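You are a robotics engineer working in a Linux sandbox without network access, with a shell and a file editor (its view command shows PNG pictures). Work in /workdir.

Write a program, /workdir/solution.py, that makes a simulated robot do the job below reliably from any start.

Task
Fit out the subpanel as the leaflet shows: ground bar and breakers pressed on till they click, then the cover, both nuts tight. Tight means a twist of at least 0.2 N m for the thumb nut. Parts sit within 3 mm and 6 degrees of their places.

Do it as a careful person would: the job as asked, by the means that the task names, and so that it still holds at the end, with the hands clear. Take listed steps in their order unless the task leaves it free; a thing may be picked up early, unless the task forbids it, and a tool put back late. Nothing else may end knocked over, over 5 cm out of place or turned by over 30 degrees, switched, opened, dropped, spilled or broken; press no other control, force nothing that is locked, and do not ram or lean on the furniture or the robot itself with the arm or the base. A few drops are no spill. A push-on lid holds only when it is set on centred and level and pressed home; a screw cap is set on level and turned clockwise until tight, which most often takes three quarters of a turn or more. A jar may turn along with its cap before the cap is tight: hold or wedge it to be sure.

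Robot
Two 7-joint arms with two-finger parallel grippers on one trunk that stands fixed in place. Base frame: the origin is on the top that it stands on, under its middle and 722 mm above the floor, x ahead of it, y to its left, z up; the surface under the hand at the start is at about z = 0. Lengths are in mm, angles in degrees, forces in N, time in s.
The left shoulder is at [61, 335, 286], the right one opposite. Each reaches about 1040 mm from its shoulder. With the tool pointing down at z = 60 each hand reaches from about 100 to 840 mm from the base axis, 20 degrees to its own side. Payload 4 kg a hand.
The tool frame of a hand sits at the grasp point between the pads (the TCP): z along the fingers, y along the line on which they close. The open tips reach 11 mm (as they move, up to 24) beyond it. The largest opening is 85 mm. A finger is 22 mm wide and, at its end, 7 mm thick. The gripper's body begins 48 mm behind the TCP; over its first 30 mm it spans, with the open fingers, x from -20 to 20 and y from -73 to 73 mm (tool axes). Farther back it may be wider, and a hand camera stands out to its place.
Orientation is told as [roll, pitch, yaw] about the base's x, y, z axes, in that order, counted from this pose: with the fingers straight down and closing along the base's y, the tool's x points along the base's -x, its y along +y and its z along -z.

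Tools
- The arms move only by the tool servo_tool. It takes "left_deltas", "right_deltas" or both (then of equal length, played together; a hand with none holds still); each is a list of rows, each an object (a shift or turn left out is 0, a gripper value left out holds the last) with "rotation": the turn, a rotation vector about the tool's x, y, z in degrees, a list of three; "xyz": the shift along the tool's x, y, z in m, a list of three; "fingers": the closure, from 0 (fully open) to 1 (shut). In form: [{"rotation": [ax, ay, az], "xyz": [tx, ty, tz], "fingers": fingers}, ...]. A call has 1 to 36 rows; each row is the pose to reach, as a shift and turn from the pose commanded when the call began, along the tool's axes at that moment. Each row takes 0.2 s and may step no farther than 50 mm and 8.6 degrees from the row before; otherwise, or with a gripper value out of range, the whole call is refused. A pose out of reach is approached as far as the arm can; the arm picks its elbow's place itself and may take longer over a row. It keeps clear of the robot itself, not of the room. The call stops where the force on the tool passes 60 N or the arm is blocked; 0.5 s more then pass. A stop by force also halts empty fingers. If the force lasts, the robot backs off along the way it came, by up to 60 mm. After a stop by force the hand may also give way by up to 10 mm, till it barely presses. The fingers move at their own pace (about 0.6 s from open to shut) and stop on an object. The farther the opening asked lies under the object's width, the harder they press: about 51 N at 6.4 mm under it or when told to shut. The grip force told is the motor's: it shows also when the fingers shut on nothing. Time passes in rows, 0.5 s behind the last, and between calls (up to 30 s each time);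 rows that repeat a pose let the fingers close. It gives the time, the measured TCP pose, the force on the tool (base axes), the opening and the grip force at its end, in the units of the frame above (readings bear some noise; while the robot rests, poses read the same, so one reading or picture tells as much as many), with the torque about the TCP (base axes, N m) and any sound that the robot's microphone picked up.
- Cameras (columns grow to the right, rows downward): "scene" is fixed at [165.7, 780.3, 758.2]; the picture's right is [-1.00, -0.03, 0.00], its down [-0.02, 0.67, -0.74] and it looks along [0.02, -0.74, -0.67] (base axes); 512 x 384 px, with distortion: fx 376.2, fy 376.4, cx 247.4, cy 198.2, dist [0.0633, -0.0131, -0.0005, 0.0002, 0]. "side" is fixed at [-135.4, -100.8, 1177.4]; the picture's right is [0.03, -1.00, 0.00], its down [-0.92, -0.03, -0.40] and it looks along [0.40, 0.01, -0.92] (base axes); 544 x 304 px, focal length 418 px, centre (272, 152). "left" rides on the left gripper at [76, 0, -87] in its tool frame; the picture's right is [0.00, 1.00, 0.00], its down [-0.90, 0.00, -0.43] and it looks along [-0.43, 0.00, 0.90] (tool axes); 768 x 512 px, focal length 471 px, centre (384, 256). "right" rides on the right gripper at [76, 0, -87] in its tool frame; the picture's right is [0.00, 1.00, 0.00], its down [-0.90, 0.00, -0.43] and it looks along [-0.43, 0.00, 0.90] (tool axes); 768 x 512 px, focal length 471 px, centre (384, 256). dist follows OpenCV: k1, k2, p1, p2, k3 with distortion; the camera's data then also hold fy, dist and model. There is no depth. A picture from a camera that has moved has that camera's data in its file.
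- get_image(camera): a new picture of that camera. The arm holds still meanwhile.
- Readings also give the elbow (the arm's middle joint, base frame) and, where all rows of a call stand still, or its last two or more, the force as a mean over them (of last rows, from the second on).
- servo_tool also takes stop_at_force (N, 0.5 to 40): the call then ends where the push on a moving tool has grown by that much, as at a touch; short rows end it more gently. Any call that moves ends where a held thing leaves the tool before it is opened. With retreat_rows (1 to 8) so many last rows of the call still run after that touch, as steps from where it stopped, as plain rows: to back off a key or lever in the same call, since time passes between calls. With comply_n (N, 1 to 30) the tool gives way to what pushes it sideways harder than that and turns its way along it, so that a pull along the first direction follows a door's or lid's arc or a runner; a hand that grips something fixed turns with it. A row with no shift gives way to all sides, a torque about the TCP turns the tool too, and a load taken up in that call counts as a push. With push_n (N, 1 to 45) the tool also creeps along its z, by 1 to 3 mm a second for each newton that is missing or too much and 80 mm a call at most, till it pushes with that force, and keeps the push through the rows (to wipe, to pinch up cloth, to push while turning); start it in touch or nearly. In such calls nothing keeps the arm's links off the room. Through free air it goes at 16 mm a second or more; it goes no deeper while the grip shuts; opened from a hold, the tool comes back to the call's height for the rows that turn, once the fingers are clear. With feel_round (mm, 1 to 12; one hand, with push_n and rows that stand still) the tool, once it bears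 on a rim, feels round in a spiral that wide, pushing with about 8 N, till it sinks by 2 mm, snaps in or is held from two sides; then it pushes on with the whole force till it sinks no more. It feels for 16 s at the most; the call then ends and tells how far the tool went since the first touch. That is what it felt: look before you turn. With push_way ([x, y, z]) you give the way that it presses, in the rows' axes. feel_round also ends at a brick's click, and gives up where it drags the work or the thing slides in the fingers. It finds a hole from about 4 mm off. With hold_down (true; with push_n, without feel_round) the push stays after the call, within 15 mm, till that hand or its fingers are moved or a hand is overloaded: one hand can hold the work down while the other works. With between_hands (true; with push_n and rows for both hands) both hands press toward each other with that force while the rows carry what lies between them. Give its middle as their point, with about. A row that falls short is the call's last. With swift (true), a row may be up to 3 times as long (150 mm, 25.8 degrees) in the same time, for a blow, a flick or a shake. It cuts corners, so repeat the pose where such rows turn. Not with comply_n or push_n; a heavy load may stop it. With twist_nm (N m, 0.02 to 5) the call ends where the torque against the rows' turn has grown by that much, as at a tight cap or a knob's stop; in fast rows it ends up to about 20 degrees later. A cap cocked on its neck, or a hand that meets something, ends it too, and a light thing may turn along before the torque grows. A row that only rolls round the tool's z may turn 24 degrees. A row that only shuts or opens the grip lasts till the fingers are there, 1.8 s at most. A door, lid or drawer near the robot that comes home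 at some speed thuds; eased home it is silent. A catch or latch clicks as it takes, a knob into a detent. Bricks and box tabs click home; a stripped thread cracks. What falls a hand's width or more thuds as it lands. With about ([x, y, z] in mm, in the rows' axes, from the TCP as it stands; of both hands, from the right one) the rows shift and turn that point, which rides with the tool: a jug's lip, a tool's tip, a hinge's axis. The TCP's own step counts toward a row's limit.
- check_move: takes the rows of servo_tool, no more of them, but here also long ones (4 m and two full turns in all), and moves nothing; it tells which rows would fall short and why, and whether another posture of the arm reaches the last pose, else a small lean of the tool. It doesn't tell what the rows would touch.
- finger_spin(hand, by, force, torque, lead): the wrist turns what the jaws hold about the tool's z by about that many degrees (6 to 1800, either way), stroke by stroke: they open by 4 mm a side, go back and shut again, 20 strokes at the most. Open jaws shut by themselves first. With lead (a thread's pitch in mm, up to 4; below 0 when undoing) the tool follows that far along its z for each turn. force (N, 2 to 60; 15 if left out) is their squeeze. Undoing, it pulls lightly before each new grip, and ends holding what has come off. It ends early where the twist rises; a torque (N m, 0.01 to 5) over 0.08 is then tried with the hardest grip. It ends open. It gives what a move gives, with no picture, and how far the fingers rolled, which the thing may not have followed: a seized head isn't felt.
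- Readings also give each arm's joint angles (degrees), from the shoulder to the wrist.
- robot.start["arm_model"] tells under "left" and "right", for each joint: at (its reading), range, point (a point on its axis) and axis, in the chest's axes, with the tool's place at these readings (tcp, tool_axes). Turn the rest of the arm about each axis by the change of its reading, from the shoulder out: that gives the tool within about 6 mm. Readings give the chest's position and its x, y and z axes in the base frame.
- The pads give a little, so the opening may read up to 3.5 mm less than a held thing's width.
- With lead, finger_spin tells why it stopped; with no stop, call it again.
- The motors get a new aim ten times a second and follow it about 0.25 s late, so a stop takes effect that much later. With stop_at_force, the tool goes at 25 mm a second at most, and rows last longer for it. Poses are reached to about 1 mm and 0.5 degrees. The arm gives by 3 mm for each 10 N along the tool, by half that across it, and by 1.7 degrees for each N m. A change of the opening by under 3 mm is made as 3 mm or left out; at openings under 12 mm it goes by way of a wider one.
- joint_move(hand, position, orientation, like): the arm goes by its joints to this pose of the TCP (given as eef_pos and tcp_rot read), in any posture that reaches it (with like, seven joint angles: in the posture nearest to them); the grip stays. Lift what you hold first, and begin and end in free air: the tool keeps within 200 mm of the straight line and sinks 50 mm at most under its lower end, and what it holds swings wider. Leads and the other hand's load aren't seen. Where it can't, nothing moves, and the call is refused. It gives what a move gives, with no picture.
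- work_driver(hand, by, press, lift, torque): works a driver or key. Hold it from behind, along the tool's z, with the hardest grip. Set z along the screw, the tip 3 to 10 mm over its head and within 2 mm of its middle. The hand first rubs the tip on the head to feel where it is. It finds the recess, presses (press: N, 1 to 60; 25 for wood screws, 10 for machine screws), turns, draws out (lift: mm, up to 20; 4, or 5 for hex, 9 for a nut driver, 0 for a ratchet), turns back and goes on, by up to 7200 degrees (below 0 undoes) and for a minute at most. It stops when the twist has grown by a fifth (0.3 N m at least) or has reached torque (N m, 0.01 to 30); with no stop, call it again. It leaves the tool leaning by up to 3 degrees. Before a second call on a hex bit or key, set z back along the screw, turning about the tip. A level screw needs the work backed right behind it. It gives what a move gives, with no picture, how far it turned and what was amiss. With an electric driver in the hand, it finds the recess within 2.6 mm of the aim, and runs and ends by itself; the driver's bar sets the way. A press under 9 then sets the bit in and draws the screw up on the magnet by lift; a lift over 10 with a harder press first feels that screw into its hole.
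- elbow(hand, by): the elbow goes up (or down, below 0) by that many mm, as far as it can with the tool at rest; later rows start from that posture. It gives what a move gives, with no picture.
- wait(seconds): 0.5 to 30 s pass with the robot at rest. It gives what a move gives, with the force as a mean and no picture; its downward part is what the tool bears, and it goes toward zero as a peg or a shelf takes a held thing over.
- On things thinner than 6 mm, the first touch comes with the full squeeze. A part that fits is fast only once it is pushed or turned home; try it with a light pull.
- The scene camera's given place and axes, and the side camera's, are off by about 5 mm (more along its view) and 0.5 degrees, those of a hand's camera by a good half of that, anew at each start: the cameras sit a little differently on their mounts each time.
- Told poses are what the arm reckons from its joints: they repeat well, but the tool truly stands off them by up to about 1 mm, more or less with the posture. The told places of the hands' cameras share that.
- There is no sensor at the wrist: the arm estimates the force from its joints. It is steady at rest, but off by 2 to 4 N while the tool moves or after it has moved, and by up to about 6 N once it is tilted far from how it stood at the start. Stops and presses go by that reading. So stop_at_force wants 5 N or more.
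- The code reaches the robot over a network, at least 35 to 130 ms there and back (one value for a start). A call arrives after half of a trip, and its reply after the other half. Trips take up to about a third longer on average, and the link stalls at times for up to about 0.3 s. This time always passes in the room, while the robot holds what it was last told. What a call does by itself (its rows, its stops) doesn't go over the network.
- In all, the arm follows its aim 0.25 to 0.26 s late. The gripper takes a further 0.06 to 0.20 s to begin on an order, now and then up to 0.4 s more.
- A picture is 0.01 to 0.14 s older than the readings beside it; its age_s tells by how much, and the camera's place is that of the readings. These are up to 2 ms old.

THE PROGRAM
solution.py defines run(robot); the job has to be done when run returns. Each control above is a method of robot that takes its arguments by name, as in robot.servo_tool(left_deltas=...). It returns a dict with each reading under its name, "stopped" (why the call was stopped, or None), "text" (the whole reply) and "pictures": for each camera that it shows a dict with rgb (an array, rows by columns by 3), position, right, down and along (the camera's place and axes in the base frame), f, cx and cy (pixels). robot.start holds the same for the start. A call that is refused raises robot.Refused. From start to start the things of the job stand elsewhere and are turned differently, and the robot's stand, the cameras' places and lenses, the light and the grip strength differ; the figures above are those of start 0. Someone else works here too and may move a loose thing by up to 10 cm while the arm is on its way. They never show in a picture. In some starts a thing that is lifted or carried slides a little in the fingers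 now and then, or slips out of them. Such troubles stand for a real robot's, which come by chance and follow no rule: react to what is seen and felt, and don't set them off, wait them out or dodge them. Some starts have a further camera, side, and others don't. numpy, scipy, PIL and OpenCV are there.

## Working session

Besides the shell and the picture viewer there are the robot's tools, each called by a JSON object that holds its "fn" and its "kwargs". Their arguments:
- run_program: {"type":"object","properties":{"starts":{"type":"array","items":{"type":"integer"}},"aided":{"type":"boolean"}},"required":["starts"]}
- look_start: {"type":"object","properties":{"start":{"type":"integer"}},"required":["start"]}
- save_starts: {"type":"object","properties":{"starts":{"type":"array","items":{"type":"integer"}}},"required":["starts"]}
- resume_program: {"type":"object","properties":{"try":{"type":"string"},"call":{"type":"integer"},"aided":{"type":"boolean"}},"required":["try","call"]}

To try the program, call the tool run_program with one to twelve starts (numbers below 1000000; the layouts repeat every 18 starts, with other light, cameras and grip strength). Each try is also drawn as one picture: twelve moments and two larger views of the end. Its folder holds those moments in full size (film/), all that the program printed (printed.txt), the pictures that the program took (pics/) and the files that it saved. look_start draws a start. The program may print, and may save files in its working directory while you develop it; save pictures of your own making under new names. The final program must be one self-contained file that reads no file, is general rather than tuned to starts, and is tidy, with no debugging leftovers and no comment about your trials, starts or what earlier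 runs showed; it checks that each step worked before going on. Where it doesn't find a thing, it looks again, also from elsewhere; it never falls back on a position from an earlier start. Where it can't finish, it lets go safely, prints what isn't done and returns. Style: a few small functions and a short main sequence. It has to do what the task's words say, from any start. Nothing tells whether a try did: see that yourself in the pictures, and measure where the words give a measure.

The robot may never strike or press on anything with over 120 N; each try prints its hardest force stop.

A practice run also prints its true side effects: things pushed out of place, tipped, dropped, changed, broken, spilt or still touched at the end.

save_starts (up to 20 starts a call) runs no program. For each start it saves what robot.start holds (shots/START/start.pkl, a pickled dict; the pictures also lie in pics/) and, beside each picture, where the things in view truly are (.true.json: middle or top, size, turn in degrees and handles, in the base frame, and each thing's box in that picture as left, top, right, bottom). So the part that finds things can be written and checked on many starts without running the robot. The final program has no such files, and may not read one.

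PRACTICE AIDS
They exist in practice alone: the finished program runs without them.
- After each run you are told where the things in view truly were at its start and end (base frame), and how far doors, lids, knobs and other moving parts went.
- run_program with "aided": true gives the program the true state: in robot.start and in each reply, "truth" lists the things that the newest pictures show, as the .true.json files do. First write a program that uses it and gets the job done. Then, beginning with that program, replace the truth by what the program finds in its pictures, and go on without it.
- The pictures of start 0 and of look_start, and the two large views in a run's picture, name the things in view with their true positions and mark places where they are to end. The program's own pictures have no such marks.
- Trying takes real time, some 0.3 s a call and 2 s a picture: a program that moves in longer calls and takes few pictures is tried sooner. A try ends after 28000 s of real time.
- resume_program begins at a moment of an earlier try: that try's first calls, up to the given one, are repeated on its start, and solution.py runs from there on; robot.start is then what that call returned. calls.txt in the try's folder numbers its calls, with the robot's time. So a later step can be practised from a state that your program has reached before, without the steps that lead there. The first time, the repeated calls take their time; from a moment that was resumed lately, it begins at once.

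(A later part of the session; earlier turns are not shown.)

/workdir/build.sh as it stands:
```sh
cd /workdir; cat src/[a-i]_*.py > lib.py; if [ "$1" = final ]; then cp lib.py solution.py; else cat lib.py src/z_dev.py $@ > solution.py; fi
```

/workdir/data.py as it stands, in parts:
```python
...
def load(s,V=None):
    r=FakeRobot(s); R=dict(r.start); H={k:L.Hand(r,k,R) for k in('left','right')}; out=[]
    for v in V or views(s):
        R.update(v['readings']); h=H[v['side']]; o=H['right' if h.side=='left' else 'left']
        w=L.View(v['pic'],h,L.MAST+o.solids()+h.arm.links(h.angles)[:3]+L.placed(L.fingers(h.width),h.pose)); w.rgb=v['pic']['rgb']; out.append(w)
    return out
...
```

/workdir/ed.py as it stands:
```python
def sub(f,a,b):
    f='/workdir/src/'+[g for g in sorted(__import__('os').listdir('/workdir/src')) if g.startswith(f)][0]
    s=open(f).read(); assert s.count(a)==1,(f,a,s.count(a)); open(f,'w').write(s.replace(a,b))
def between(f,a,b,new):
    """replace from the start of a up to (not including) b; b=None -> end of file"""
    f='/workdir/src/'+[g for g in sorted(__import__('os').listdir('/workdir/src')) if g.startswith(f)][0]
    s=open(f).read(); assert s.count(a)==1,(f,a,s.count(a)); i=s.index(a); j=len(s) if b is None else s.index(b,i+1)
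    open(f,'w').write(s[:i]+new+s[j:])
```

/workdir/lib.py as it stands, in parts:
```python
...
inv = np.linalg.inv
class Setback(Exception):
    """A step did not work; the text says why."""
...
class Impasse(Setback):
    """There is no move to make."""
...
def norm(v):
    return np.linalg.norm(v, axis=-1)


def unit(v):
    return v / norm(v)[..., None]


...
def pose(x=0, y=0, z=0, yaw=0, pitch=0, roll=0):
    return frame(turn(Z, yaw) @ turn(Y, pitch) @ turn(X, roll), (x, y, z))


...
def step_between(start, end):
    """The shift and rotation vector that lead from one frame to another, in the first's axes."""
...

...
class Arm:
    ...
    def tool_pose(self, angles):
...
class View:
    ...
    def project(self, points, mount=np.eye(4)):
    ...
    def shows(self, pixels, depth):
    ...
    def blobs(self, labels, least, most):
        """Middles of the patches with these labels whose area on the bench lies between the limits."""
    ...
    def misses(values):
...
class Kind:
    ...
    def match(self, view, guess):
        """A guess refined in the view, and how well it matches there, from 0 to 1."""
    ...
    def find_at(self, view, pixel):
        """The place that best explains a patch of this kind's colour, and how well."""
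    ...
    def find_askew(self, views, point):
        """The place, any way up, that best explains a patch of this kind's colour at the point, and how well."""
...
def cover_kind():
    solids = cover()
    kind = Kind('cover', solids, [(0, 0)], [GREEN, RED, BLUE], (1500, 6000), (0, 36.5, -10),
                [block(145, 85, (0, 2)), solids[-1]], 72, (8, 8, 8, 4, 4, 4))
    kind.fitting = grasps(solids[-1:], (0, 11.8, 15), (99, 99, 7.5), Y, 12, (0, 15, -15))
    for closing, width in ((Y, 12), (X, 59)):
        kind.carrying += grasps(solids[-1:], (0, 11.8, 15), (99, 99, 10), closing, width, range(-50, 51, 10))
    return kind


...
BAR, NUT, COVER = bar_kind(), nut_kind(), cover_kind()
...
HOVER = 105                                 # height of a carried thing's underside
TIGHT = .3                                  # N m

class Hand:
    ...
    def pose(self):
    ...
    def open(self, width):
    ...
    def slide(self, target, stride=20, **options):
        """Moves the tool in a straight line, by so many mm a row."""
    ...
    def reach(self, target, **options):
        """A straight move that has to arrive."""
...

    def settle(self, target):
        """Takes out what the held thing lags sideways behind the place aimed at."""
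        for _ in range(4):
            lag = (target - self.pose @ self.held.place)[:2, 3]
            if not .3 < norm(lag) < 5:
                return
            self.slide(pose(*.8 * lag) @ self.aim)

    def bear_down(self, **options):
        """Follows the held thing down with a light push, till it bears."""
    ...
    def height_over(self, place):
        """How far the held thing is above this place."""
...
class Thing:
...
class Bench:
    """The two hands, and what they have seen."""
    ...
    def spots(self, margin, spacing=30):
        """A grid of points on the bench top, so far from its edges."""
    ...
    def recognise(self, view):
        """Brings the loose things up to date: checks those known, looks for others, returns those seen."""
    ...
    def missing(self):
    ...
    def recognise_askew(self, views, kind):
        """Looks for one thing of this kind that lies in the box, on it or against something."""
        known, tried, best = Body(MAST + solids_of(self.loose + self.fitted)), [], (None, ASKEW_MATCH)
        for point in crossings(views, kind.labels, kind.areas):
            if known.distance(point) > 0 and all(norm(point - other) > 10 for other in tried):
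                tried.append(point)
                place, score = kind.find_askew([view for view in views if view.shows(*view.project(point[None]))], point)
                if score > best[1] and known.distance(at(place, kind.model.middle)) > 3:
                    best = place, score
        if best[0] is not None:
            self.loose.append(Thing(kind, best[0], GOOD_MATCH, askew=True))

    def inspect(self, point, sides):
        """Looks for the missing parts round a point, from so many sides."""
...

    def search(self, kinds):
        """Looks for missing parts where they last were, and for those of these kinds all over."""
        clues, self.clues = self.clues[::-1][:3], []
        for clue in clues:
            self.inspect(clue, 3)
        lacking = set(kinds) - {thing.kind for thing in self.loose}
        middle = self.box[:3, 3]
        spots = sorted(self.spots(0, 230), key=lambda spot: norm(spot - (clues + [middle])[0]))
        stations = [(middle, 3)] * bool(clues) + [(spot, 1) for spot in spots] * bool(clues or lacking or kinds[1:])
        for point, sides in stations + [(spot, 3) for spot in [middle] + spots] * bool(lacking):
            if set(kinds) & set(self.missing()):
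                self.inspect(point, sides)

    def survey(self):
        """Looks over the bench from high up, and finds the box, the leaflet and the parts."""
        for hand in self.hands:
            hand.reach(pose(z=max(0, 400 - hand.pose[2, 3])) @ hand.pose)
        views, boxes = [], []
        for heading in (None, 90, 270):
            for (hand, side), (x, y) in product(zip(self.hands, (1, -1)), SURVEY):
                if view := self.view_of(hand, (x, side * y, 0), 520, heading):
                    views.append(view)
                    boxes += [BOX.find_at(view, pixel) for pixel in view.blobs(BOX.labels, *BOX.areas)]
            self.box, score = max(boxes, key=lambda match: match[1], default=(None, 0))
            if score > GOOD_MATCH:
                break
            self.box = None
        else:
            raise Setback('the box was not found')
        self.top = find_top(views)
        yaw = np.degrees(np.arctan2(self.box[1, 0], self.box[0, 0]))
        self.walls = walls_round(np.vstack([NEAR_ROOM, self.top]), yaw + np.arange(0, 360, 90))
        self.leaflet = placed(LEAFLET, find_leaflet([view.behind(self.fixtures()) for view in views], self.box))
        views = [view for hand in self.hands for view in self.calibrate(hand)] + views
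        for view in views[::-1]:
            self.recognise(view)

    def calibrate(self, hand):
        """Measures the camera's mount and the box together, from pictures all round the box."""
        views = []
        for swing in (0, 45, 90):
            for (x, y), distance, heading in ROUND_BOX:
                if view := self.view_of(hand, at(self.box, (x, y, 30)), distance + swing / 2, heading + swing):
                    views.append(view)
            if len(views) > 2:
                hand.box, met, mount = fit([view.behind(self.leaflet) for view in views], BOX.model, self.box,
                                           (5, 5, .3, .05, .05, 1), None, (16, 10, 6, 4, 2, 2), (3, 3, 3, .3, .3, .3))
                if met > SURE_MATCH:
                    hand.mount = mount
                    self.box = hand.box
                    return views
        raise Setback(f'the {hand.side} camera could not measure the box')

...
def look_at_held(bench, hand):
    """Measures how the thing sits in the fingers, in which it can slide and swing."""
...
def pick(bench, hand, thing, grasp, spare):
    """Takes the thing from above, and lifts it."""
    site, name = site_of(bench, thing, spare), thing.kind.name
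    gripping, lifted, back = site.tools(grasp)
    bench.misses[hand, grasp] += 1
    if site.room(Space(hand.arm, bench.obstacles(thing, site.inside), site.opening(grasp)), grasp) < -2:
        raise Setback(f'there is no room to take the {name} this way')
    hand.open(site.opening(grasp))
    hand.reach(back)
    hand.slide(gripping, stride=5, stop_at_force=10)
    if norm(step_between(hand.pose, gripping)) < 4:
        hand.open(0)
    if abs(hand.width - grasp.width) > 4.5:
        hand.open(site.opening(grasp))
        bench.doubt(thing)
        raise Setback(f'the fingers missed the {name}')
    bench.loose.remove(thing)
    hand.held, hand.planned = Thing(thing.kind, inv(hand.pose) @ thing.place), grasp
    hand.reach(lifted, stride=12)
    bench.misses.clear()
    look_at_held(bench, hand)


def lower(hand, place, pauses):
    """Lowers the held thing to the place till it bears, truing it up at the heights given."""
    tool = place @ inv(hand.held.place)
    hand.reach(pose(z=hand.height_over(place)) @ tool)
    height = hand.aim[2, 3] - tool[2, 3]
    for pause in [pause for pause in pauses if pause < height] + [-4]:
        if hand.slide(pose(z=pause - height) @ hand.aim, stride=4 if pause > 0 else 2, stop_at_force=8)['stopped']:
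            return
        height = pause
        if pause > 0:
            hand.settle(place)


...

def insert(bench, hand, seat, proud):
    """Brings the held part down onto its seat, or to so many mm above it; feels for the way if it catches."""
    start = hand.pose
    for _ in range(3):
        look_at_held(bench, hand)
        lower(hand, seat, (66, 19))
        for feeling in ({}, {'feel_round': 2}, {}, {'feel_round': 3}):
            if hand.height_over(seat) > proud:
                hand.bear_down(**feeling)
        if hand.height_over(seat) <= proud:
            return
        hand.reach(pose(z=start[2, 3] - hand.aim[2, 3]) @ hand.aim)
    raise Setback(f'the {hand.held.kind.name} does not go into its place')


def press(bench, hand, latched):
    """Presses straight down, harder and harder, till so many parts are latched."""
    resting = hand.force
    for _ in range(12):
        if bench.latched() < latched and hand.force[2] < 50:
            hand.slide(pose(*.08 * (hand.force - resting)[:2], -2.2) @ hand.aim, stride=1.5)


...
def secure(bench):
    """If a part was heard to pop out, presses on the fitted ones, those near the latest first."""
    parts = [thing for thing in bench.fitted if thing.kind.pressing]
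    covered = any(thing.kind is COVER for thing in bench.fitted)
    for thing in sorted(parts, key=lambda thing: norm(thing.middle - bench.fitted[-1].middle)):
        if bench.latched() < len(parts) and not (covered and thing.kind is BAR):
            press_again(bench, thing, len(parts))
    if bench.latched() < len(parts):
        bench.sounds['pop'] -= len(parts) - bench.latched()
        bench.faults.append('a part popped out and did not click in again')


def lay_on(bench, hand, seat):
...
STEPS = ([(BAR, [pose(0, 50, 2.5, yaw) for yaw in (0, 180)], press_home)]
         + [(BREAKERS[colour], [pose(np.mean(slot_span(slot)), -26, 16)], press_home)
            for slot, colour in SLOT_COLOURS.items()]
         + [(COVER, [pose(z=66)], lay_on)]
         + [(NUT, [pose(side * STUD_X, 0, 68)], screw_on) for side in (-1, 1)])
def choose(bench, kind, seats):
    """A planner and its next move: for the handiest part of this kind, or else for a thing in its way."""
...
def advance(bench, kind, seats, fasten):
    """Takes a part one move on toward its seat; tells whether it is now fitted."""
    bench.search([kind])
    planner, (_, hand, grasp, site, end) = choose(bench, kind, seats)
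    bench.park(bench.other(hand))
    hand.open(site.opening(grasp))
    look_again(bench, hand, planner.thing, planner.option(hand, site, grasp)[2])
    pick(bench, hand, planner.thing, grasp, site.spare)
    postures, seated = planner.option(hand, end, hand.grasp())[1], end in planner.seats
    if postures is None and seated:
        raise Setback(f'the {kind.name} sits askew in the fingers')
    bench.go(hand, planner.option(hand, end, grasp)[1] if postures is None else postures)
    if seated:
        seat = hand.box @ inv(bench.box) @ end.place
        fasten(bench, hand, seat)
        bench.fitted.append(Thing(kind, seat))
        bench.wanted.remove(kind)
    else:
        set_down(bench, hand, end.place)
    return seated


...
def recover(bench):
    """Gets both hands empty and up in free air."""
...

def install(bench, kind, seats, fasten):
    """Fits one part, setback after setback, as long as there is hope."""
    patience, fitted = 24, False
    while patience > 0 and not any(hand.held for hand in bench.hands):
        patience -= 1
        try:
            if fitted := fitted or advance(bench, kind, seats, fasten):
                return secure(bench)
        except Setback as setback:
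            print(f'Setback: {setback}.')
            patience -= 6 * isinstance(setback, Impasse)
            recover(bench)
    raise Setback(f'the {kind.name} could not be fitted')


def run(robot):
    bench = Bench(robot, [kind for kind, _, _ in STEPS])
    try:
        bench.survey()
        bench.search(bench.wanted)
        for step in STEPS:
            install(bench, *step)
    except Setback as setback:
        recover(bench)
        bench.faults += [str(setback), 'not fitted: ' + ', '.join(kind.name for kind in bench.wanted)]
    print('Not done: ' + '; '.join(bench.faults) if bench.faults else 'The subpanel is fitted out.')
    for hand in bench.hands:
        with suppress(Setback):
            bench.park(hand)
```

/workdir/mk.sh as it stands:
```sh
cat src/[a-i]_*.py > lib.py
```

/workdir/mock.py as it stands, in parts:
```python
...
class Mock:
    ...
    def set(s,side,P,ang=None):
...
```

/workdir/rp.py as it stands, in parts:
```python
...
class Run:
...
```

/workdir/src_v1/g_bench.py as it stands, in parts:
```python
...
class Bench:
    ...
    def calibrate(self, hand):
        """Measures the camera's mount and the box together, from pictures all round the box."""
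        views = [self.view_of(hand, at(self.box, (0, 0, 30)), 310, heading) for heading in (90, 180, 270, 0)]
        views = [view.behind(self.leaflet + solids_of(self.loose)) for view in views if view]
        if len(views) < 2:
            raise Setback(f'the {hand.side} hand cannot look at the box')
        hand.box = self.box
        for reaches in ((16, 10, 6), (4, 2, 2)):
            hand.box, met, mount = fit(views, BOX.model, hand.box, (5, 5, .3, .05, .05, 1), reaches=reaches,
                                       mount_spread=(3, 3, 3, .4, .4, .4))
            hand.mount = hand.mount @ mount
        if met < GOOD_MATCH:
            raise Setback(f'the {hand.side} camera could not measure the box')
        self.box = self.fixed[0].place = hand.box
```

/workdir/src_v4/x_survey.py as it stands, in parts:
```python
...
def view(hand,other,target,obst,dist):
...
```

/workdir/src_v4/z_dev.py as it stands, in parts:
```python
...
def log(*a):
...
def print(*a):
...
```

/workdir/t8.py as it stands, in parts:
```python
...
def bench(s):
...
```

```bash
cd /workdir; cat > t26.py <<'E'
import glob,re,numpy as np
n=0;lifts=0
for f in sorted(glob.glob('runs/01[2-7]_start*/log.txt')):
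    box=None;prev=[];k=0
    for l in open(f):
        if 'CALIB' in l: box=[float(v) for v in re.search(r'\[([^\]]*)\]',l)[1].split(',')]
        if 'PLAN' in l: k+=1; plan=l
        m=re.match(r'\s*(\d+) c(\d+)\s+(servo|joint) ([lr]) \[([^\]]*)\]',l)
        if m: prev=(prev+[[float(v) for v in m[5].split(',')]])[-2:]
        if 'Setback' in l and 'slipped' in l or 'REFUSED' in l and 'slipped' in l and 0:
            p=np.array(prev[-1][:3]); a=np.radians(box[5]); d=p[:2]-box[:2]
            print(f[5:17],l.split()[1],l.split('Setback:')[1].strip(),'last pos in box frame',np.round([d[0]*np.cos(a)+d[1]*np.sin(a),-d[0]*np.sin(a)+d[1]*np.cos(a),p[2]]),'SEAT' in plan)
    lifts+=k; n+=1
print(n,lifts)
E
python t26.py; grep -h "Setback" runs/01[4-7]_start*/log.txt | sed 's/.*Setback: //' | cut -c1-70 | sort | uniq -c | sort -rn
```

```text
013_start38/ c198 the thumb nut slipped out. last pos in box frame [-251.   -3.   67.] False
014_start78/ c201 the 40 A breaker slipped out. last pos in box frame [-449.  157.  138.] False
014_start78/ c390 the 20 A breaker slipped out. last pos in box frame [-551.  -18.  157.] False
014_start78/ c406 the 20 A breaker slipped out. last pos in box frame [-375.   62.  124.] False
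014_start78/ c493 the 15 A breaker slipped out. last pos in box frame [-234.  116.  192.] True
014_start78/ c624 the 15 A breaker slipped out. last pos in box frame [-307.  129.  141.] False
014_start79/ c243 the 40 A breaker slipped out. last pos in box frame [-448.   48.   33.] False
014_start79/ c611 the 15 A breaker slipped out. last pos in box frame [-87. 187.  19.] False
014_start87/ c356 the 20 A breaker slipped out. last pos in box frame [549. 149. 177.] True
015_start46/ c567 the thumb nut slipped out. last pos in box frame [-128.   -0.   95.] True
015_start46/ c585 the thumb nut slipped out. last pos in box frame [-127.   -3.   95.] True
015_start46/ c604 the thumb nut slipped out. last pos in box frame [-127.    0.   96.] True
015_start53/ c475 the thumb nut slipped out. last pos in box frame [-126.   17.  104.] True
017_start106 c127 the ground bar slipped out. last pos in box frame [-314.  -42.   79.] False
017_start106 c620 the 15 A breaker slipped out. last pos in box frame [-457.  167.  140.] False
017_start106 c685 the 15 A breaker slipped out. last pos in box frame [-390.  120.   71.] True
017_start90/ c157 the ground bar slipped out. last pos in box frame [-539.  272.  153.] True
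017_start90/ c186 the ground bar slipped out. last pos in box frame [-549.  197.   26.] False
017_start90/ c223 the ground bar slipped out. last pos in box frame [-315.  194.   27.] False
017_start90/ c387 the 20 A breaker slipped out. last pos in box frame [-233. -128.  137.] False
017_start90/ c423 the 20 A breaker slipped out. last pos in box frame [-210.  -30.   72.] True
017_start90/ c442 the 20 A breaker slipped out. last pos in box frame [-226.  -79.   24.] False
017_start90/ c701 the 15 A breaker slipped out. last pos in box frame [-265.  191.  158.] False
017_start90/ c914 the thumb nut slipped out. last pos in box frame [-424.   98.  135.] True
017_start95/ c281 the 40 A breaker slipped out. last pos in box frame [-330. -242.   71.] True
017_start95/ c500 the 20 A breaker slipped out. last pos in box frame [-331.  180.   72.] True
65 745
     14 the right hand did not arrive: stopped in row 3 (right hand): the arm 
      9 the right hand did not arrive: it fell short.
      8 the thumb nut did not come tight.
      8 something is in the way on the bench.
      7 the 20 A breaker slipped out.
      6 the 15 A breaker slipped out.
      5 the thumb nut slipped out.
      4 the ground bar slipped out.
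      4 the ground bar does not lie as expected.
      4 the fingers missed the ground bar.
      4 no ground bar can be reached.
      4 no cover can be reached.
      3 the thumb nut does not lie as expected.
      3 the fingers missed the 40 A breaker.
      3 the 40 A breaker slipped out.
      3 the 40 A breaker does not lie as expected.
      2 there is no room to take the thumb nut this way.
      2 the right arm was stopped: stopped (right hand): the arm was blocked; 
      2 the ground bar sits askew in the fingers.
      2 the fingers missed the 20 A breaker.
      2 the fingers missed the 15 A breaker.
      2 the 20 A breaker does not lie as expected.
      2 the 15 A breaker does not lie as expected.
      1 there is no room to take the 20 A breaker this way.
      1 the thumb nut sits askew in the fingers.
      1 the right hand did not arrive: stopped in row 4 (right hand): the arm 
      1 the right arm found no free way.
      1 the left hand did not arrive: it fell short.
      1 the fingers missed the thumb nut.
      1 the fingers missed the cover.
      1 the cover does not lie as expected.
```

```bash
cd /workdir
cat > e.py <<'E'
from ed import *
# survey
sub('g',"""            hand.reach(pose(z=max(0, 400 - hand.pose[2, 3])) @ hand.pose)
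        views, boxes = [], []
""","""            hand.slide(pose(z=max(0, 400 - hand.pose[2, 3])) @ hand.pose)
        views, boxes = [], []
""")
sub('g',"raise Setback('the box was not found')","raise Impasse('the box was not found')")
sub('g',"""                    hand.mount = mount
""","""                    hand.mount = hand.mount @ mount
""")
sub('g',"raise Setback(f'the {hand.side} camera could not measure the box')","raise Impasse(f'the {hand.side} camera could not measure the box')")
sub('g',"""        for view in views[::-1]:
            self.recognise(view)
""","""        for view in views[::-1]:
            self.recognise(view)
        self.sweep(self.wanted, self.box[:3, 3])
        return True
""")
between('g',"    def search(self, kinds):","    def survey(self):",'''    def sweep(self, kinds, origin, sides=1):
        """Looks all over the bench, from a point outward, while parts of these kinds are missing."""
        for spot in sorted(self.spots(0, 230), key=lambda spot: norm(spot - origin)):
            if set(kinds) & set(self.missing()):
                self.inspect(spot, sides)

    def search(self, kind):
        """Looks for missing parts where they last were, and for those of this kind farther and farther off."""
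        clues, self.clues, middle = self.clues[::-1][:3], [], self.box[:3, 3]
        for clue in clues:
            self.inspect(clue, 3)
        lacking = all(thing.kind is not kind for thing in self.loose)
        if clues or lacking:
            if kind in self.missing():
                self.inspect(middle, 3)
            for sides in (1, 3)[:1 + lacking]:
                self.sweep([kind], (clues + [middle])[0], sides)

''')
sub('i',"bench.search([kind])","bench.search(kind)")
# stretch
sub('f','''    def settle(self, target):''','''    def draw_in(self):
        """Brings a load in from full stretch, where the shoulder is too weak to swing it up."""
        out = (self.aim[:3, 3] - self.arm.shoulder) * [1, 1, 0]
        if norm(out) > FAR_OUT + 40:
            self.slide(pose(*FAR_OUT * unit(out) - out) @ self.aim, stride=10)

    def settle(self, target):''')
sub('f',"TIGHT = .3 ","FAR_OUT = 790                               # from the shoulder, as seen from above\nTIGHT = .3 ")
sub('i',"""    bench.misses.clear()
""","""    bench.misses.clear()
    hand.draw_in()
""")
# lower
sub('i',"""    tool = place @ inv(hand.held.place)
""","""    tool = place @ inv(hand.held.place)
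    if norm(step_between(hand.aim, tool)[3:]) > 18:
        raise Setback(f'the {hand.held.kind.name} has swung round in the fingers')
""")
between('i',"def insert(bench","def press(bench",'''def descend(hand, seat, proud):
    """Lowers the held part till it is so near its seat, or till a light push shows that it truly bears."""
    height = np.inf
    while proud < hand.height_over(seat) < height - 2:
        lower(hand, seat, (66, 19))
        if (height := hand.height_over(seat)) > proud:
            hand.bear_down()


def insert(bench, hand, seat, proud):
    """Brings the held part to within so many mm above its seat; where it catches, feels round or tries beside."""
    start = hand.pose
    for aside in (0, 1.2, -1.2, 0, 2, -2):
        look_at_held(bench, hand)
        descend(hand, seat @ pose(aside), proud)
        for radius in (2, 3):
            if proud < hand.height_over(seat) < 40:
                hand.bear_down(feel_round=radius)
            if proud < hand.height_over(seat) < 40:
                hand.bear_down()
        if hand.height_over(seat) <= proud:
            return
        hand.reach(pose(z=start[2, 3] - hand.aim[2, 3]) @ hand.aim)
    raise Setback(f'the {hand.held.kind.name} does not go into its place')


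''')
sub('i',"""        bench.faults.append('a part popped out and did not click in again')
""","""        bench.faults.append('a part popped out and did not click in again')
    return True
""")
between('i',"def install(bench","def run(robot",'''def persist(bench, step, *arguments):
    """Repeats a step till it tells that it is done, setback after setback, as long as there is hope."""
    patience, reason = 24, 'it takes too many moves'
    while patience > 0 and not any(hand.held for hand in bench.hands):
        patience -= 1
        try:
            if step(bench, *arguments):
                return
        except Setback as setback:
            print(f'Setback: {setback}.')
            patience, reason = patience - 6 * isinstance(setback, Impasse), setback
            recover(bench)
    raise Setback(reason)


''')
sub('i',"""        bench.survey()
        bench.search(bench.wanted)
        for step in STEPS:
            install(bench, *step)
""","""        persist(bench, Bench.survey)
        for kind, seats, fasten in STEPS:
            persist(bench, advance, kind, seats, fasten)
            persist(bench, secure)
""")
E
python e.py; sh mk.sh; awk 'length>120 {print FILENAME": "FNR": "length}' src/[a-i]*; grep -n "install\|search" mock.py t8.py rp.py
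```

```text
src/g_bench.py: 176: 121
```

```bash
cd /workdir; cat mock.py
```

```text
"""Crude offline stand-in for the robot, to shake out logic errors. usage: mock.py START [drop_rate]"""
import os; os.environ['OMP_NUM_THREADS']=os.environ['OPENBLAS_NUM_THREADS']='1'
import sys,pickle,runpy,numpy as np,cv2
import lib as L
from lib import pose,at,inv,norm,screw
K={k.name:k for k in [*L.BREAKERS.values(),L.BAR,L.NUT,L.COVER,L.BOX]}
def rgb_of(c):
    b,rg,gb=L.SHADES[c]; g=4.85+b-(rg-gb)/3; return np.exp([g+rg,g,g-gb])-12
class Mock:
    class Refused(Exception): pass
    def __init__(s,st,drop=0,move=0):
        s.start=pickle.load(open(f'/workdir/shots/{st%18}/start.pkl','rb')); s.R={k:v for k,v in s.start.items() if k.startswith(('left_','right_','time'))}
        s.H={k:L.Hand(s,k,s.R,L.Counter()) for k in('left','right')}; s.rng=np.random.default_rng(st); s.drop=drop; s.move=move
        s.box,leaf,top,_,_,loose=pickle.load(open(f'/workdir/sv/sv{st%18}.pkl','rb'))
        s.T=[L.Thing(K[n],P) for n,P in loose]; s.leaf=L.Model(leaf); s.top=top
        s.held={k:None for k in s.H}; s.cmd={k:h.pose for k,h in s.H.items()}; s.fixed=[]
    def set(s,side,P,ang=None):
        h=s.H[side]
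        if ang is None: ang=h.arm.follow(h.angles[None],P)[0][0]
        s.R[side+'_joint angles']=list(ang); s.R[side+'_eef_pos']=list(P[:3,3]); s.R[side+'_tcp_rot']=list(L.Rotation.from_matrix((P@L.DOWN)[:3,:3]).as_euler('xyz',degrees=True))
        if s.held[side]: t,rel=s.held[side]; t.place=P@rel
    def reply(s,dt,stopped=None,text=''):
        s.R['time_s']+=dt; return dict(s.R,stopped=stopped,text=text,pictures={})
    def floor(s,t):
        m=at(inv(s.box),t.middle)
        if abs(m[0])<150 and abs(m[1])<90: return {L.BAR:4,L.COVER:66,L.NUT:73.3 if abs(m[0])>120 else 2.5}.get(t.kind,17 if m[1]<10 else 2.5)
        return 0
    def fall(s,side):
        t,_=s.held[side]; s.held[side]=None; s.R[side+'_width']=0.
        if t.kind is not L.COVER:
            P=pose(*(t.middle+s.rng.normal(0,15,3))[:2],yaw=s.rng.uniform(0,360))@t.kind.rests[s.rng.integers(len(t.kind.rests))]; t.place=P
        else: t.place=L.levelled(t.place)
        t.place=t.kind.raised(t.place,s.floor(t)); print('MOCK drop',t.kind.name,t.middle.round(),s.R['time_s'])
    def joint_move(s,hand,position,orientation,like):
        h=s.H[hand]; d=np.abs(h.angles-like).max(); P=pose(*position,*orientation[::-1])@L.DOWN; s.set(hand,P,np.array(like)); s.cmd[hand]=P
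        if s.held[hand] and s.rng.random()<s.drop: s.fall(hand); return s.reply(1,'the held thing left the tool')
        if not s.held[hand] and s.rng.random()<s.move:
            t=min((t for t in s.T if t not in s.fixed),key=lambda t:norm(t.middle-position))
            for _ in range(30):
                P=pose(*s.rng.uniform(-70,70,2))@t.place; others=L.Body(L.solids_of([u for u in s.T if u is not t]+[L.Thing(L.BOX,s.box)])+L.MAST)
                if others.distance(at(P,t.kind.skin)).min()>20: t.place=P; print('MOCK moved',t.kind.name); break
        return s.reply(d/20+.7)
    def servo_tool(s,left_deltas=None,right_deltas=None,stop_at_force=None,about=(0,0,0),twist_nm=None,push_n=None,**k):
        side,rows=('left',left_deltas) if left_deltas else ('right',right_deltas); assert 1<=len(rows)<=36
        base=s.cmd[side]; prev=last=np.zeros(6); s.R[side+'_torque']=[0,0,0]; text=''; h=s.H[side]
        for r in rows:
            st=np.r_[np.array(r.get('xyz',[0,0,0]))*1000,r.get('rotation',[0,0,0])]
            if norm((st-prev)[:3])>50 or norm((st-prev)[3:])>8.6: raise s.Refused('row too long')
            prev=st; P=s.cmd[side]=base@pose(*about)@screw(st)@inv(pose(*about)); F=0
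            if twist_nm and s.held[side]:
                t=s.held[side][0]; t.turned=getattr(t,'turned',0)+norm((st-last)[3:]); last=st
                if t not in s.fixed: s.fixed.append(t)
                if t.turned>2130: s.set(side,P); s.R[side+'_torque']=[0,0,.45]; return s.reply(2,'twist')
            if s.held[side]:
                t,rel=s.held[side]; pen=s.floor(t)-getattr(t,'turned',0)/360-at(P@rel,t.kind.model.corners)[:,2].min()
                if pen>0:
                    P=pose(z=pen)@P; F=3*pen
                    if F>20 and t not in s.fixed and s.floor(t)>0 and t.kind.pressing: s.fixed.append(t); text='heard: snap'
            s.set(side,P); s.R[side+'_contact_force']=[0,0,F]
            if stop_at_force and F>stop_at_force: return s.reply(2,"stopped: on the row's line")
            if 'fingers' in r:
                w=85*(1-r['fingers']); inside=None
                if s.held[side]:
                    if w>h.width+1: t=s.held[side][0]; s.held[side]=None; t.place=t.kind.raised(t.place,s.floor(t)) if t not in s.fixed else t.place
                    else: w=h.width
                elif w<h.width:
                    g=np.array([(x,y,z) for x in(-10,0,10) for y in np.arange(-h.width/2,h.width/2,.25) for z in np.arange(-15,L.tip_reach(h.width)+2,2)])
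                    for t in s.T:
                        m=t.kind.model.distance(at(inv(t.place)@P,g))<=0
                        if m.any() and np.ptp(g[m,1])>w:
                            w=np.ptp(g[m,1]); mid=(g[m,1].max()+g[m,1].min())/2
                            if t not in s.fixed or t.kind is L.NUT: s.held[side]=(t,pose(y=-mid)@inv(P)@t.place); s.set(side,P)
                            break
                s.R[side+'_width']=w
        return s.reply(.2*len(rows)+.6,text=text)
    def wait(s,seconds): return s.reply(seconds)
    def check_move(s,**k): return s.reply(0)
    def finger_spin(s,hand,by,force=15,torque=None,lead=0):
        h=s.H[hand]
        if s.held[hand]: t=s.held[hand][0]; s.held[hand]=None; s.fixed.append(t); s.left=2120
        d=min(by,s.left); s.left-=d; P=s.cmd[hand]=pose(z=-d/400)@h.pose; s.set(hand,P); s.R[hand+'_width']=39
        if d: s.fixed[-1].place=pose(z=-d/400)@s.fixed[-1].place
        return s.reply(d/12+3,None if s.left else 'the twist at the wrist rose to the torque asked for',f'fingers rolled: {d}.0')
    def get_image(s,camera):
        C=s.H[camera].pose@L.CAMERA; f=471.4; W,H=768,512; uv=np.indices((W,H)).transpose(2,1,0).astype(float)
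        rays=np.dstack([(uv-[383.5,255.5])/f,np.ones((H,W))])@C[:3,:3].T; o=C[:3,3]
        d=np.where(rays[...,2]<-1e-3,-o[2]/np.minimum(rays[...,2],-1e-3),1e5); g=o+rays*d[...,None]
        mask=np.zeros((400,400),np.uint8); cv2.fillConvexPoly(mask,np.int32((s.top+1200)/6),1); mask=cv2.dilate(mask,np.ones((5,5)))
        ij=np.clip((g[...,:2]+1200)/6,0,399).astype(int); im=np.where(mask[ij[...,1],ij[...,0]][...,None]>0,rgb_of('wood'),rgb_of('grey'))
        h=s.H[camera]; fing=L.Model([(r,'black') for r,_ in L.fingers(h.width)])
        for m,P in [(t.kind.model,t.place) for t in s.T]+[(L.BOX.model,s.box),(s.leaf,np.eye(4)),(fing,h.pose)]:
            c=at(inv(C)@P,m.corners)
            if c[:,2].max()<5: continue
            px=c[:,:2]/np.maximum(c[:,2:],5)*f+[383.5,255.5]; (x0,y0),(x1,y1)=np.clip(px.min(0)-2,0,[W,H]).astype(int),np.clip(px.max(0)+2,0,[W,H]).astype(int)
            for y in range(y0,y1,40):
                w=np.s_[y:min(y+40,y1),x0:x1]; r=rays[w]
                if not r.size: continue
                dd,k=m.cast(at(inv(P),o),r.reshape(-1,3)@P[:3,:3]); dd=dd.reshape(r.shape[:2]); hit=dd<d[w]
                col=np.array([rgb_of(c) for c in m.colours])[k].reshape(r.shape); im[w][hit]=col[hit]; d[w][hit]=dd[hit]
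        im=np.clip(cv2.GaussianBlur(im,(0,0),.6)+s.rng.normal(0,1.5,im.shape),0,255).astype(np.uint8); s.last=im
        return dict(stopped=None,text='',pictures={camera:dict(rgb=im,position=list(o),right=list(C[:3,0]),down=list(C[:3,1]),along=list(C[:3,2]),f=f,cx=384,cy=256)})
if __name__=='__main__':
    st=int(sys.argv[1]); d=f'/tmp/mock/m_start{st}'; os.makedirs(d,exist_ok=True); os.chdir(d)
    m=Mock(st,*map(float,sys.argv[2:])); runpy.run_path('/workdir/solution.py')['run'](m)
    print('fixed',len(m.fixed),[(t.kind.name[:4],at(inv(m.box),t.place[:3,3]).round(1).tolist()) for t in m.fixed])
```

```bash
cd /workdir; cat > e.py <<'E'
from ed import *
sub('g',"""                place, score = kind.find_askew([view for view in views if view.shows(*view.project(point[None]))], point)
""","""                showing = [view for view in views if view.shows(*view.project(point[None]))]
                place, score = kind.find_askew(showing, point)
""")
E
python e.py; sh build.sh; (timeout 560 python mock.py 17 0.02 0.01 2>&1 | tail -8 | cut -c1-400) & (timeout 560 python mock.py 11 2>&1 | tail -5 | cut -c1-400); wait; tail -3 /tmp/mock/m_start17/log.txt /tmp/mock/m_start11/log.txt | cut -c1-200
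```

```text
The subpanel is fitted out. 1482.7685783119987
fixed 10 [('grou', [-0.2, 49.9, 4.0]), ('40 A', [-77.6, -26.2, 17.2]), ('20 A', [-39.8, -26.1, 17.2]), ('20 A', [-14.3, -26.0, 17.2]), ('20 A', [36.5, -26.0, 17.1]), ('15 A', [11.0, -26.0, 17.2]), ('15 A', [61.9, -26.0, 17.2]), ('15 A', [87.3, -26.0, 17.2]), ('thum', [-129.1, -0.2, 67.3]), ('thum', [129.2, 0.0, 67.3])]
MOCK drop 20 A breaker [340. 173.  36.] 694.772615089108
MOCK drop cover [588. -96.  78.] 1295.1345052741337
MOCK moved thumb nut
Not done: no cover is to be seen; not fitted: cover, thumb nut, thumb nut 2747.9115115465215
fixed 8 [('grou', [0.2, 50.0, 4.2]), ('40 A', [-77.7, -26.0, 17.3]), ('20 A', [-39.7, -26.0, 17.1]), ('20 A', [-14.2, -25.9, 17.2]), ('20 A', [36.5, -26.0, 17.2]), ('15 A', [11.1, -26.0, 17.2]), ('15 A', [61.9, -25.9, 17.2]), ('15 A', [87.3, -26.0, 17.2])]tail: option used in invalid context -- 3
```

```bash
cd /workdir; awk '$1>1280' /tmp/mock/m_start17/log.txt | grep -v "servo\|joint\|  pic" | head -40 | cut -c1-200
```

```text
  1289 c714   HELD cove met 0.94 moved [0.1, -0.0, 0.0, -0.0, -0.2, 0.0]
  1295 c716    REFUSED left the cover slipped out [38.0, 53.0, 0.0, 43.0, -0.0, 80.0, 122.0] [38.0, 53.0, 0.0, 43.0, -0.0, 80.0, 122.0] w 0.0
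  1295 c717 PRINT Setback: the cover slipped out.
  1297 c718 INSPECT [582.0, -84.0, 190.0] 3 ['cove']
  1308 c724   seen
  1310 c726   seen thum 0.88 d0.2; thum 0.90 d0.2;
  1312 c728   seen thum 0.65 d0.1;
  1312 c728 INSPECT [631.0, -48.0, 0.0] 3 ['cove']
  1314 c730   seen
  1316 c732   seen
  1318 c734   seen
  1318 c734 INSPECT [600.0, -120.0, 8.0] 1 ['cove']
  1318 c736   seen
  1318 c736 INSPECT [600.0, 110.0, 8.0] 1 ['cove']
  1329 c742   seen thum 0.90 d0.1; thum 0.90 d0.1;
  1329 c742 INSPECT [370.0, -120.0, 8.0] 1 ['cove']
  1337 c747   seen thum 0.90 d0.1; thum 0.89 d0.1;
  1337 c747 INSPECT [830.0, -120.0, 8.0] 1 ['cove']
  1343 c750   seen
  1343 c750 INSPECT [600.0, -350.0, 8.0] 1 ['cove']
  1348 c753   seen
  1348 c753 INSPECT [370.0, 110.0, 8.0] 1 ['cove']
  1355 c757   seen thum 0.90 d0.1; thum 0.90 d0.1;
  1355 c757 INSPECT [830.0, 110.0, 8.0] 1 ['cove']
  1362 c760   seen
  1362 c760 INSPECT [370.0, -350.0, 8.0] 1 ['cove']
  1372 c765   seen thum 0.90 d0.2;
  1372 c765 INSPECT [830.0, -350.0, 8.0] 1 ['cove']
  1377 c768   seen
  1377 c768 INSPECT [600.0, 340.0, 8.0] 1 ['cove']
  1387 c773   seen
  1387 c773 INSPECT [140.0, -120.0, 8.0] 1 ['cove']
  1393 c777   seen thum 0.90 d0.2;
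  1393 c777 INSPECT [370.0, 340.0, 8.0] 1 ['cove']
  1398 c780   seen
  1398 c780 INSPECT [140.0, 110.0, 8.0] 1 ['cove']
  1408 c785   seen
  1408 c785 INSPECT [830.0, 340.0, 8.0] 1 ['cove']
  1417 c790   seen
  1417 c790 INSPECT [140.0, -350.0, 8.0] 1 ['cove']
```

```bash
cd /workdir; cat t8.py | head -30; cat rp.py; cat t22.py
```

```text
import os; os.environ['OMP_NUM_THREADS']=os.environ['OPENBLAS_NUM_THREADS']='1'
from rp import *
from data import FakeRobot
import sys,time
def rest(P): i=np.abs(P[2,:3]).argmax(); return '+-'[int(P[2,i]<0)]+'xyz'[i]
def bench(s):
    b=L.Bench(FakeRobot(s),[k for k,_,_ in L.STEPS]); b.box,b.leaflet,b.top,b.walls,b.rest,loose=pickle.load(open(f'sv/sv{s}.pkl','rb'))
    b.loose=[L.Thing(K[n],P) for n,P in loose]
    for h in b.hands: h.readings[h.side+'_joint angles']=L.REST_POSTURE
    return b
if __name__=='__main__':
  for s in map(int,sys.argv[1:]):
    b=bench(s); t0=time.time(); out=[]; n=0
    for kind,seats,_ in L.STEPS:
        line=kind.name[:4]+':'
        for _ in range(6):
            t=time.time()
            try: P,(c,h,g,site,end)=L.choose(b,kind,seats)
            except L.Setback as e: line+=f' FAIL {e}'; break
            ln=lambda S:int(np.degrees(np.arccos(min(1,-(S.place@g.tool)[2,2])))+.5)
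            line+=f' {"" if P.kind is kind else "OTHER"}{"" if site.spare==L.ROOMY else "CRAMP"}{h.side[0]}{g.width:.0f}{rest(site.place)}{ln(site)}/{ln(end)}'+(f'[{time.time()-t:.0f}s]' if time.time()-t>5 else ''); n+=1
            if end in P.seats: b.loose.remove(P.thing); b.fitted.append(L.Thing(kind,end.place)); break
            P.thing.place=end.place
        out.append(line)
    print(s,f'{time.time()-t0:.0f}s {n} moves',' | '.join(out),flush=True)
"""Replay helper: state + view for picture n of a run."""
import pickle,glob,json,numpy as np,cv2,os,re
import lib as L
from data import draw,FakeRobot,PAL
np.set_printoptions(suppress=True,linewidth=200,precision=2)
K={k.name:k for k in [*L.BREAKERS.values(),L.BAR,L.NUT,L.COVER,L.BOX]}
def six(P): return np.r_[P[:3,3],L.Rotation.from_matrix(P[:3,:3]).as_euler('xyz',degrees=True)].round(1)
class Run:
    def __init__(s,name):
        s.dir=glob.glob(f'/workdir/runs/{name}')[0]; s.start=int(s.dir.split('start')[-1].split('_')[0])
        s.pics=[f for f in sorted(glob.glob(s.dir+'/pics/*.png'),key=lambda f:int(os.path.basename(f).split('_')[0])) if not os.path.basename(f).startswith('000')]
        s.robot=FakeRobot(s.start)
        s.bench=L.Bench(s.robot,[k for k,_,_ in L.STEPS])
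    def state(s,n): return pickle.load(open(f'{s.dir}/st{n:03d}.pkl','rb'))
    def view(s,n):
        st=s.state(n); b=s.bench; b.hands[0].readings.update(st['readings'])
        h=[h for h in b.hands if h.side==st['side']][0]; h.mount=st['mount']; h.box=st['hbox']; b.box=st['box']; b.leaflet=st['leaflet']
        b.loose=[L.Thing(K[n_],p,sc) for n_,p,sc in st['loose']]; b.fitted=[L.Thing(K[n_],p) for n_,p in st['fixed'] if n_!='box']
        h.held=st['held'] and L.Thing(K[st['held'][0]],st['held'][1])
        f=s.pics[n-1]; assert st['side'] in f,(f,st['side'])
        pic=dict(st['cam']) if 'cam' in st else json.load(open(f[:-3]+'json')); pic['rgb']=cv2.imread(f)[...,::-1].copy()
        v=L.View(pic,h,L.MAST+b.other(h).solids()+h.arm.links(h.angles)[:3]+L.placed(L.fingers(h.width),h.pose)); v.rgb=pic['rgb']; v.file=f
        return v
def with_room(r):
    _,_,r.bench.top,r.bench.walls,r.bench.rest,_=pickle.load(open(f'/workdir/sv/sv{r.start%18}.pkl','rb')); return r
def P6(x): return L.frame(L.Rotation.from_euler('xyz',x[3:],degrees=True).as_matrix(),x[:3])
def bench_at(name,n):
    r=Run(name); v=r.view(n); st=r.state(n); b=r.bench; b.top,b.walls,b.rest=st['top'],st['walls'],st['rest']; return b
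import warnings; warnings.simplefilter('ignore')
from t8 import *
b=bench_at(sys.argv[1],int(sys.argv[2])); word=sys.argv[3]
print('box',six(b.box),'top',b.top.round().tolist())
for t in b.loose:
    if not t.kind.name.startswith(word): continue
    P=L.Planner(b,t,[b.box@s for k,ss,_ in L.STEPS if k is t.kind for s in ss][:2]); print(t.kind.name,six(t.place),'stops',[len(s) for s in P.stops],{tuple(x.place[:2,3].round().tolist()) for x in P.stops[0]})
    for site in [L.site_of(b,t,8)]+P.seats[:1]:
        for h in b.hands:
            out=[]
            for g in site.grasps:
                sp=P.space(h,site.opening(g),site.inside); tools=site.tools(g); po=h.arm.postures(tools[0])
                ln=int(np.degrees(np.arccos(min(1,-(site.place@g.tool)[2,2])))+.5)
                out.append(f'w{g.width:.0f}l{ln}:p{len(po)}r{site.room(sp,g):.0f}'+(f'a{sp.arm_room(po).max():.0f}' if len(po) else '')+('*' if P.option(h,site,g)[0]<np.inf else ''))
            print('  ',h.side,' '.join(o for o in out if 'p0' not in o))
```

```bash
cd /workdir; cat > e.py <<'E'
from ed import *
sub('e',"(1500, 6000), (0, 36.5, -10),","(1500, 6000), (0, 36.5, 2),")
E
python e.py; sh mk.sh; cat > t27.py <<'E'
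"""mock scene: a part dropped on the box; how well is it found, and is there a move?"""
from mock import *
import time,warnings; warnings.simplefilter('ignore'); np.set_printoptions(suppress=True,precision=1,linewidth=200)
def scene(st,kind,place,upto):
    m=Mock(st); b=L.Bench(m,[k for k,_,_ in L.STEPS]); b.box,b.leaflet,b.top,b.walls,b.rest,_=pickle.load(open(f'/workdir/sv/sv{st%18}.pkl','rb'))
    for h in b.hands: h.box=b.box; m.set(h.side,h.arm.tool_pose(L.REST_POSTURE),L.REST_POSTURE); m.cmd[h.side]=m.H[h.side].pose; h.readings.update(m.R); h.aim=h.pose
    for k,seats,_ in L.STEPS[:upto]:
        t=next(t for t in m.T if t.kind is k and t not in m.fixed); t.place=b.box@seats[0]; m.fixed.append(t); b.fitted.append(L.Thing(k,t.place)); b.wanted.remove(k)
    t=next(t for t in m.T if t.kind is kind and t not in m.fixed); t.place=b.box@place
    b.loose=[L.Thing(u.kind,u.place) for u in m.T if u not in m.fixed and u is not t]; b.clues=[t.middle+[10,-15,0]]
    return m,b,t
if __name__=='__main__':
  for st,kind,place,upto in [(0,L.COVER,pose(20,30,88,10,0,-8),8),(3,L.COVER,pose(-60,-30,88,-40,3,6),8),(8,L.COVER,pose(-150,10,60,5,-22,0),8),(5,L.COVER,pose(4,3,80,1,2,3),8),
        (0,L.NUT,pose(-100,50,68),9),(2,L.NUT,pose(60,-65,81,30,90),9)]:
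    m,b,t=scene(st,kind,place,upto); t0=time.time(); b.inspect(b.clues[0],3)
    f=[u for u in b.loose if u.kind is kind and norm(u.middle-t.middle)<100]
    print(st,kind.name,[(u.askew,L.step_between(t.place,u.place)) for u in f],f'{time.time()-t0:.0f}s',end=' ')
    try: P,mv=L.choose(b,kind,L.STEPS[upto][1]); print('move',mv[1].side,round(mv[0]),mv[4].inside)
    except L.Setback as e: print(e)
E
python t27.py
```

```text
0 cover [(True, array([-0.5,  0.1,  1.3, -2. , -0.8, -0.2]))] 13s move right 64 True
3 cover [(True, array([ 0.1,  0.1, -0.3,  0.3,  0.1, -0.1]))] 7s move left 125 True
8 cover [(False, array([ 0.1, -0. ,  0.2, -0. , -0. , -0. ]))] 1s move left 114 True
5 cover [(True, array([-0.4,  0. , -0.3,  0.5, -0.1, -0.1]))] 7s move right 85 True
0 thumb nut [(True, array([-1. , -0.3,  1.5,  1.9,  3. , 88.5]))] 7s move right 46 True
2 thumb nut [] 2s move left 47 True
```

```bash
cd /workdir; cat > t28.py <<'E'
from rp import *
import warnings; warnings.simplefilter('ignore')
tot={-10:0,2:0}
for s in (90,93,94,95,98,99,103,104,105,106,107):
    r=Run(f'017_start{s}'); out={-10:[],2:[]}
    for n in range(1,20):
        v=r.view(n)
        for px in v.blobs(L.COVER.labels,*L.COVER.areas):
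            for z in out:
                L.COVER.anchor=(0,36.5,z); P,sc=L.COVER.find_at(v,px)
                if sc>.3: out[z].append(round(float(sc),2)); tot[z]+=sc>.52
    print(s,out)
print(tot)
E
python t28.py
```

```text
90 {-10: [0.66, 0.82, 0.88, 0.75, 0.78, 0.71, 0.79], 2: [0.82, 0.88, 0.75, 0.47, 0.71, 0.66]}
93 {-10: [0.77, 0.79, 0.73, 0.76], 2: [0.77, 0.81, 0.73, 0.76]}
94 {-10: [0.85, 0.88, 0.85, 0.7, 0.83], 2: [0.85, 0.87, 0.73, 0.7, 0.83]}
95 {-10: [0.8, 0.78], 2: [0.8, 0.78]}
98 {-10: [0.72, 0.68, 0.86, 0.8], 2: [0.72, 0.68, 0.85, 0.8]}
99 {-10: [0.66, 0.89, 0.93], 2: [0.89, 0.93, 0.62]}
103 {-10: [0.8, 0.85, 0.7, 0.75, 0.8, 0.38], 2: [0.8, 0.85, 0.7, 0.75, 0.67, 0.81, 0.65]}
104 {-10: [0.81, 0.78, 0.81], 2: [0.81, 0.78, 0.82]}
105 {-10: [0.79, 0.78, 0.82, 0.78], 2: [0.8, 0.78, 0.82, 0.78]}
106 {-10: [0.74, 0.9, 0.87, 0.77], 2: [0.74, 0.9, 0.87, 0.78]}
107 {-10: [0.64, 0.76, 0.75], 2: [0.67, 0.76, 0.75]}
{-10: np.int64(44), 2: np.int64(44)}
```

```bash
cd /workdir; sh build.sh; cp -r src src_v5
```

```text
(no output)
```

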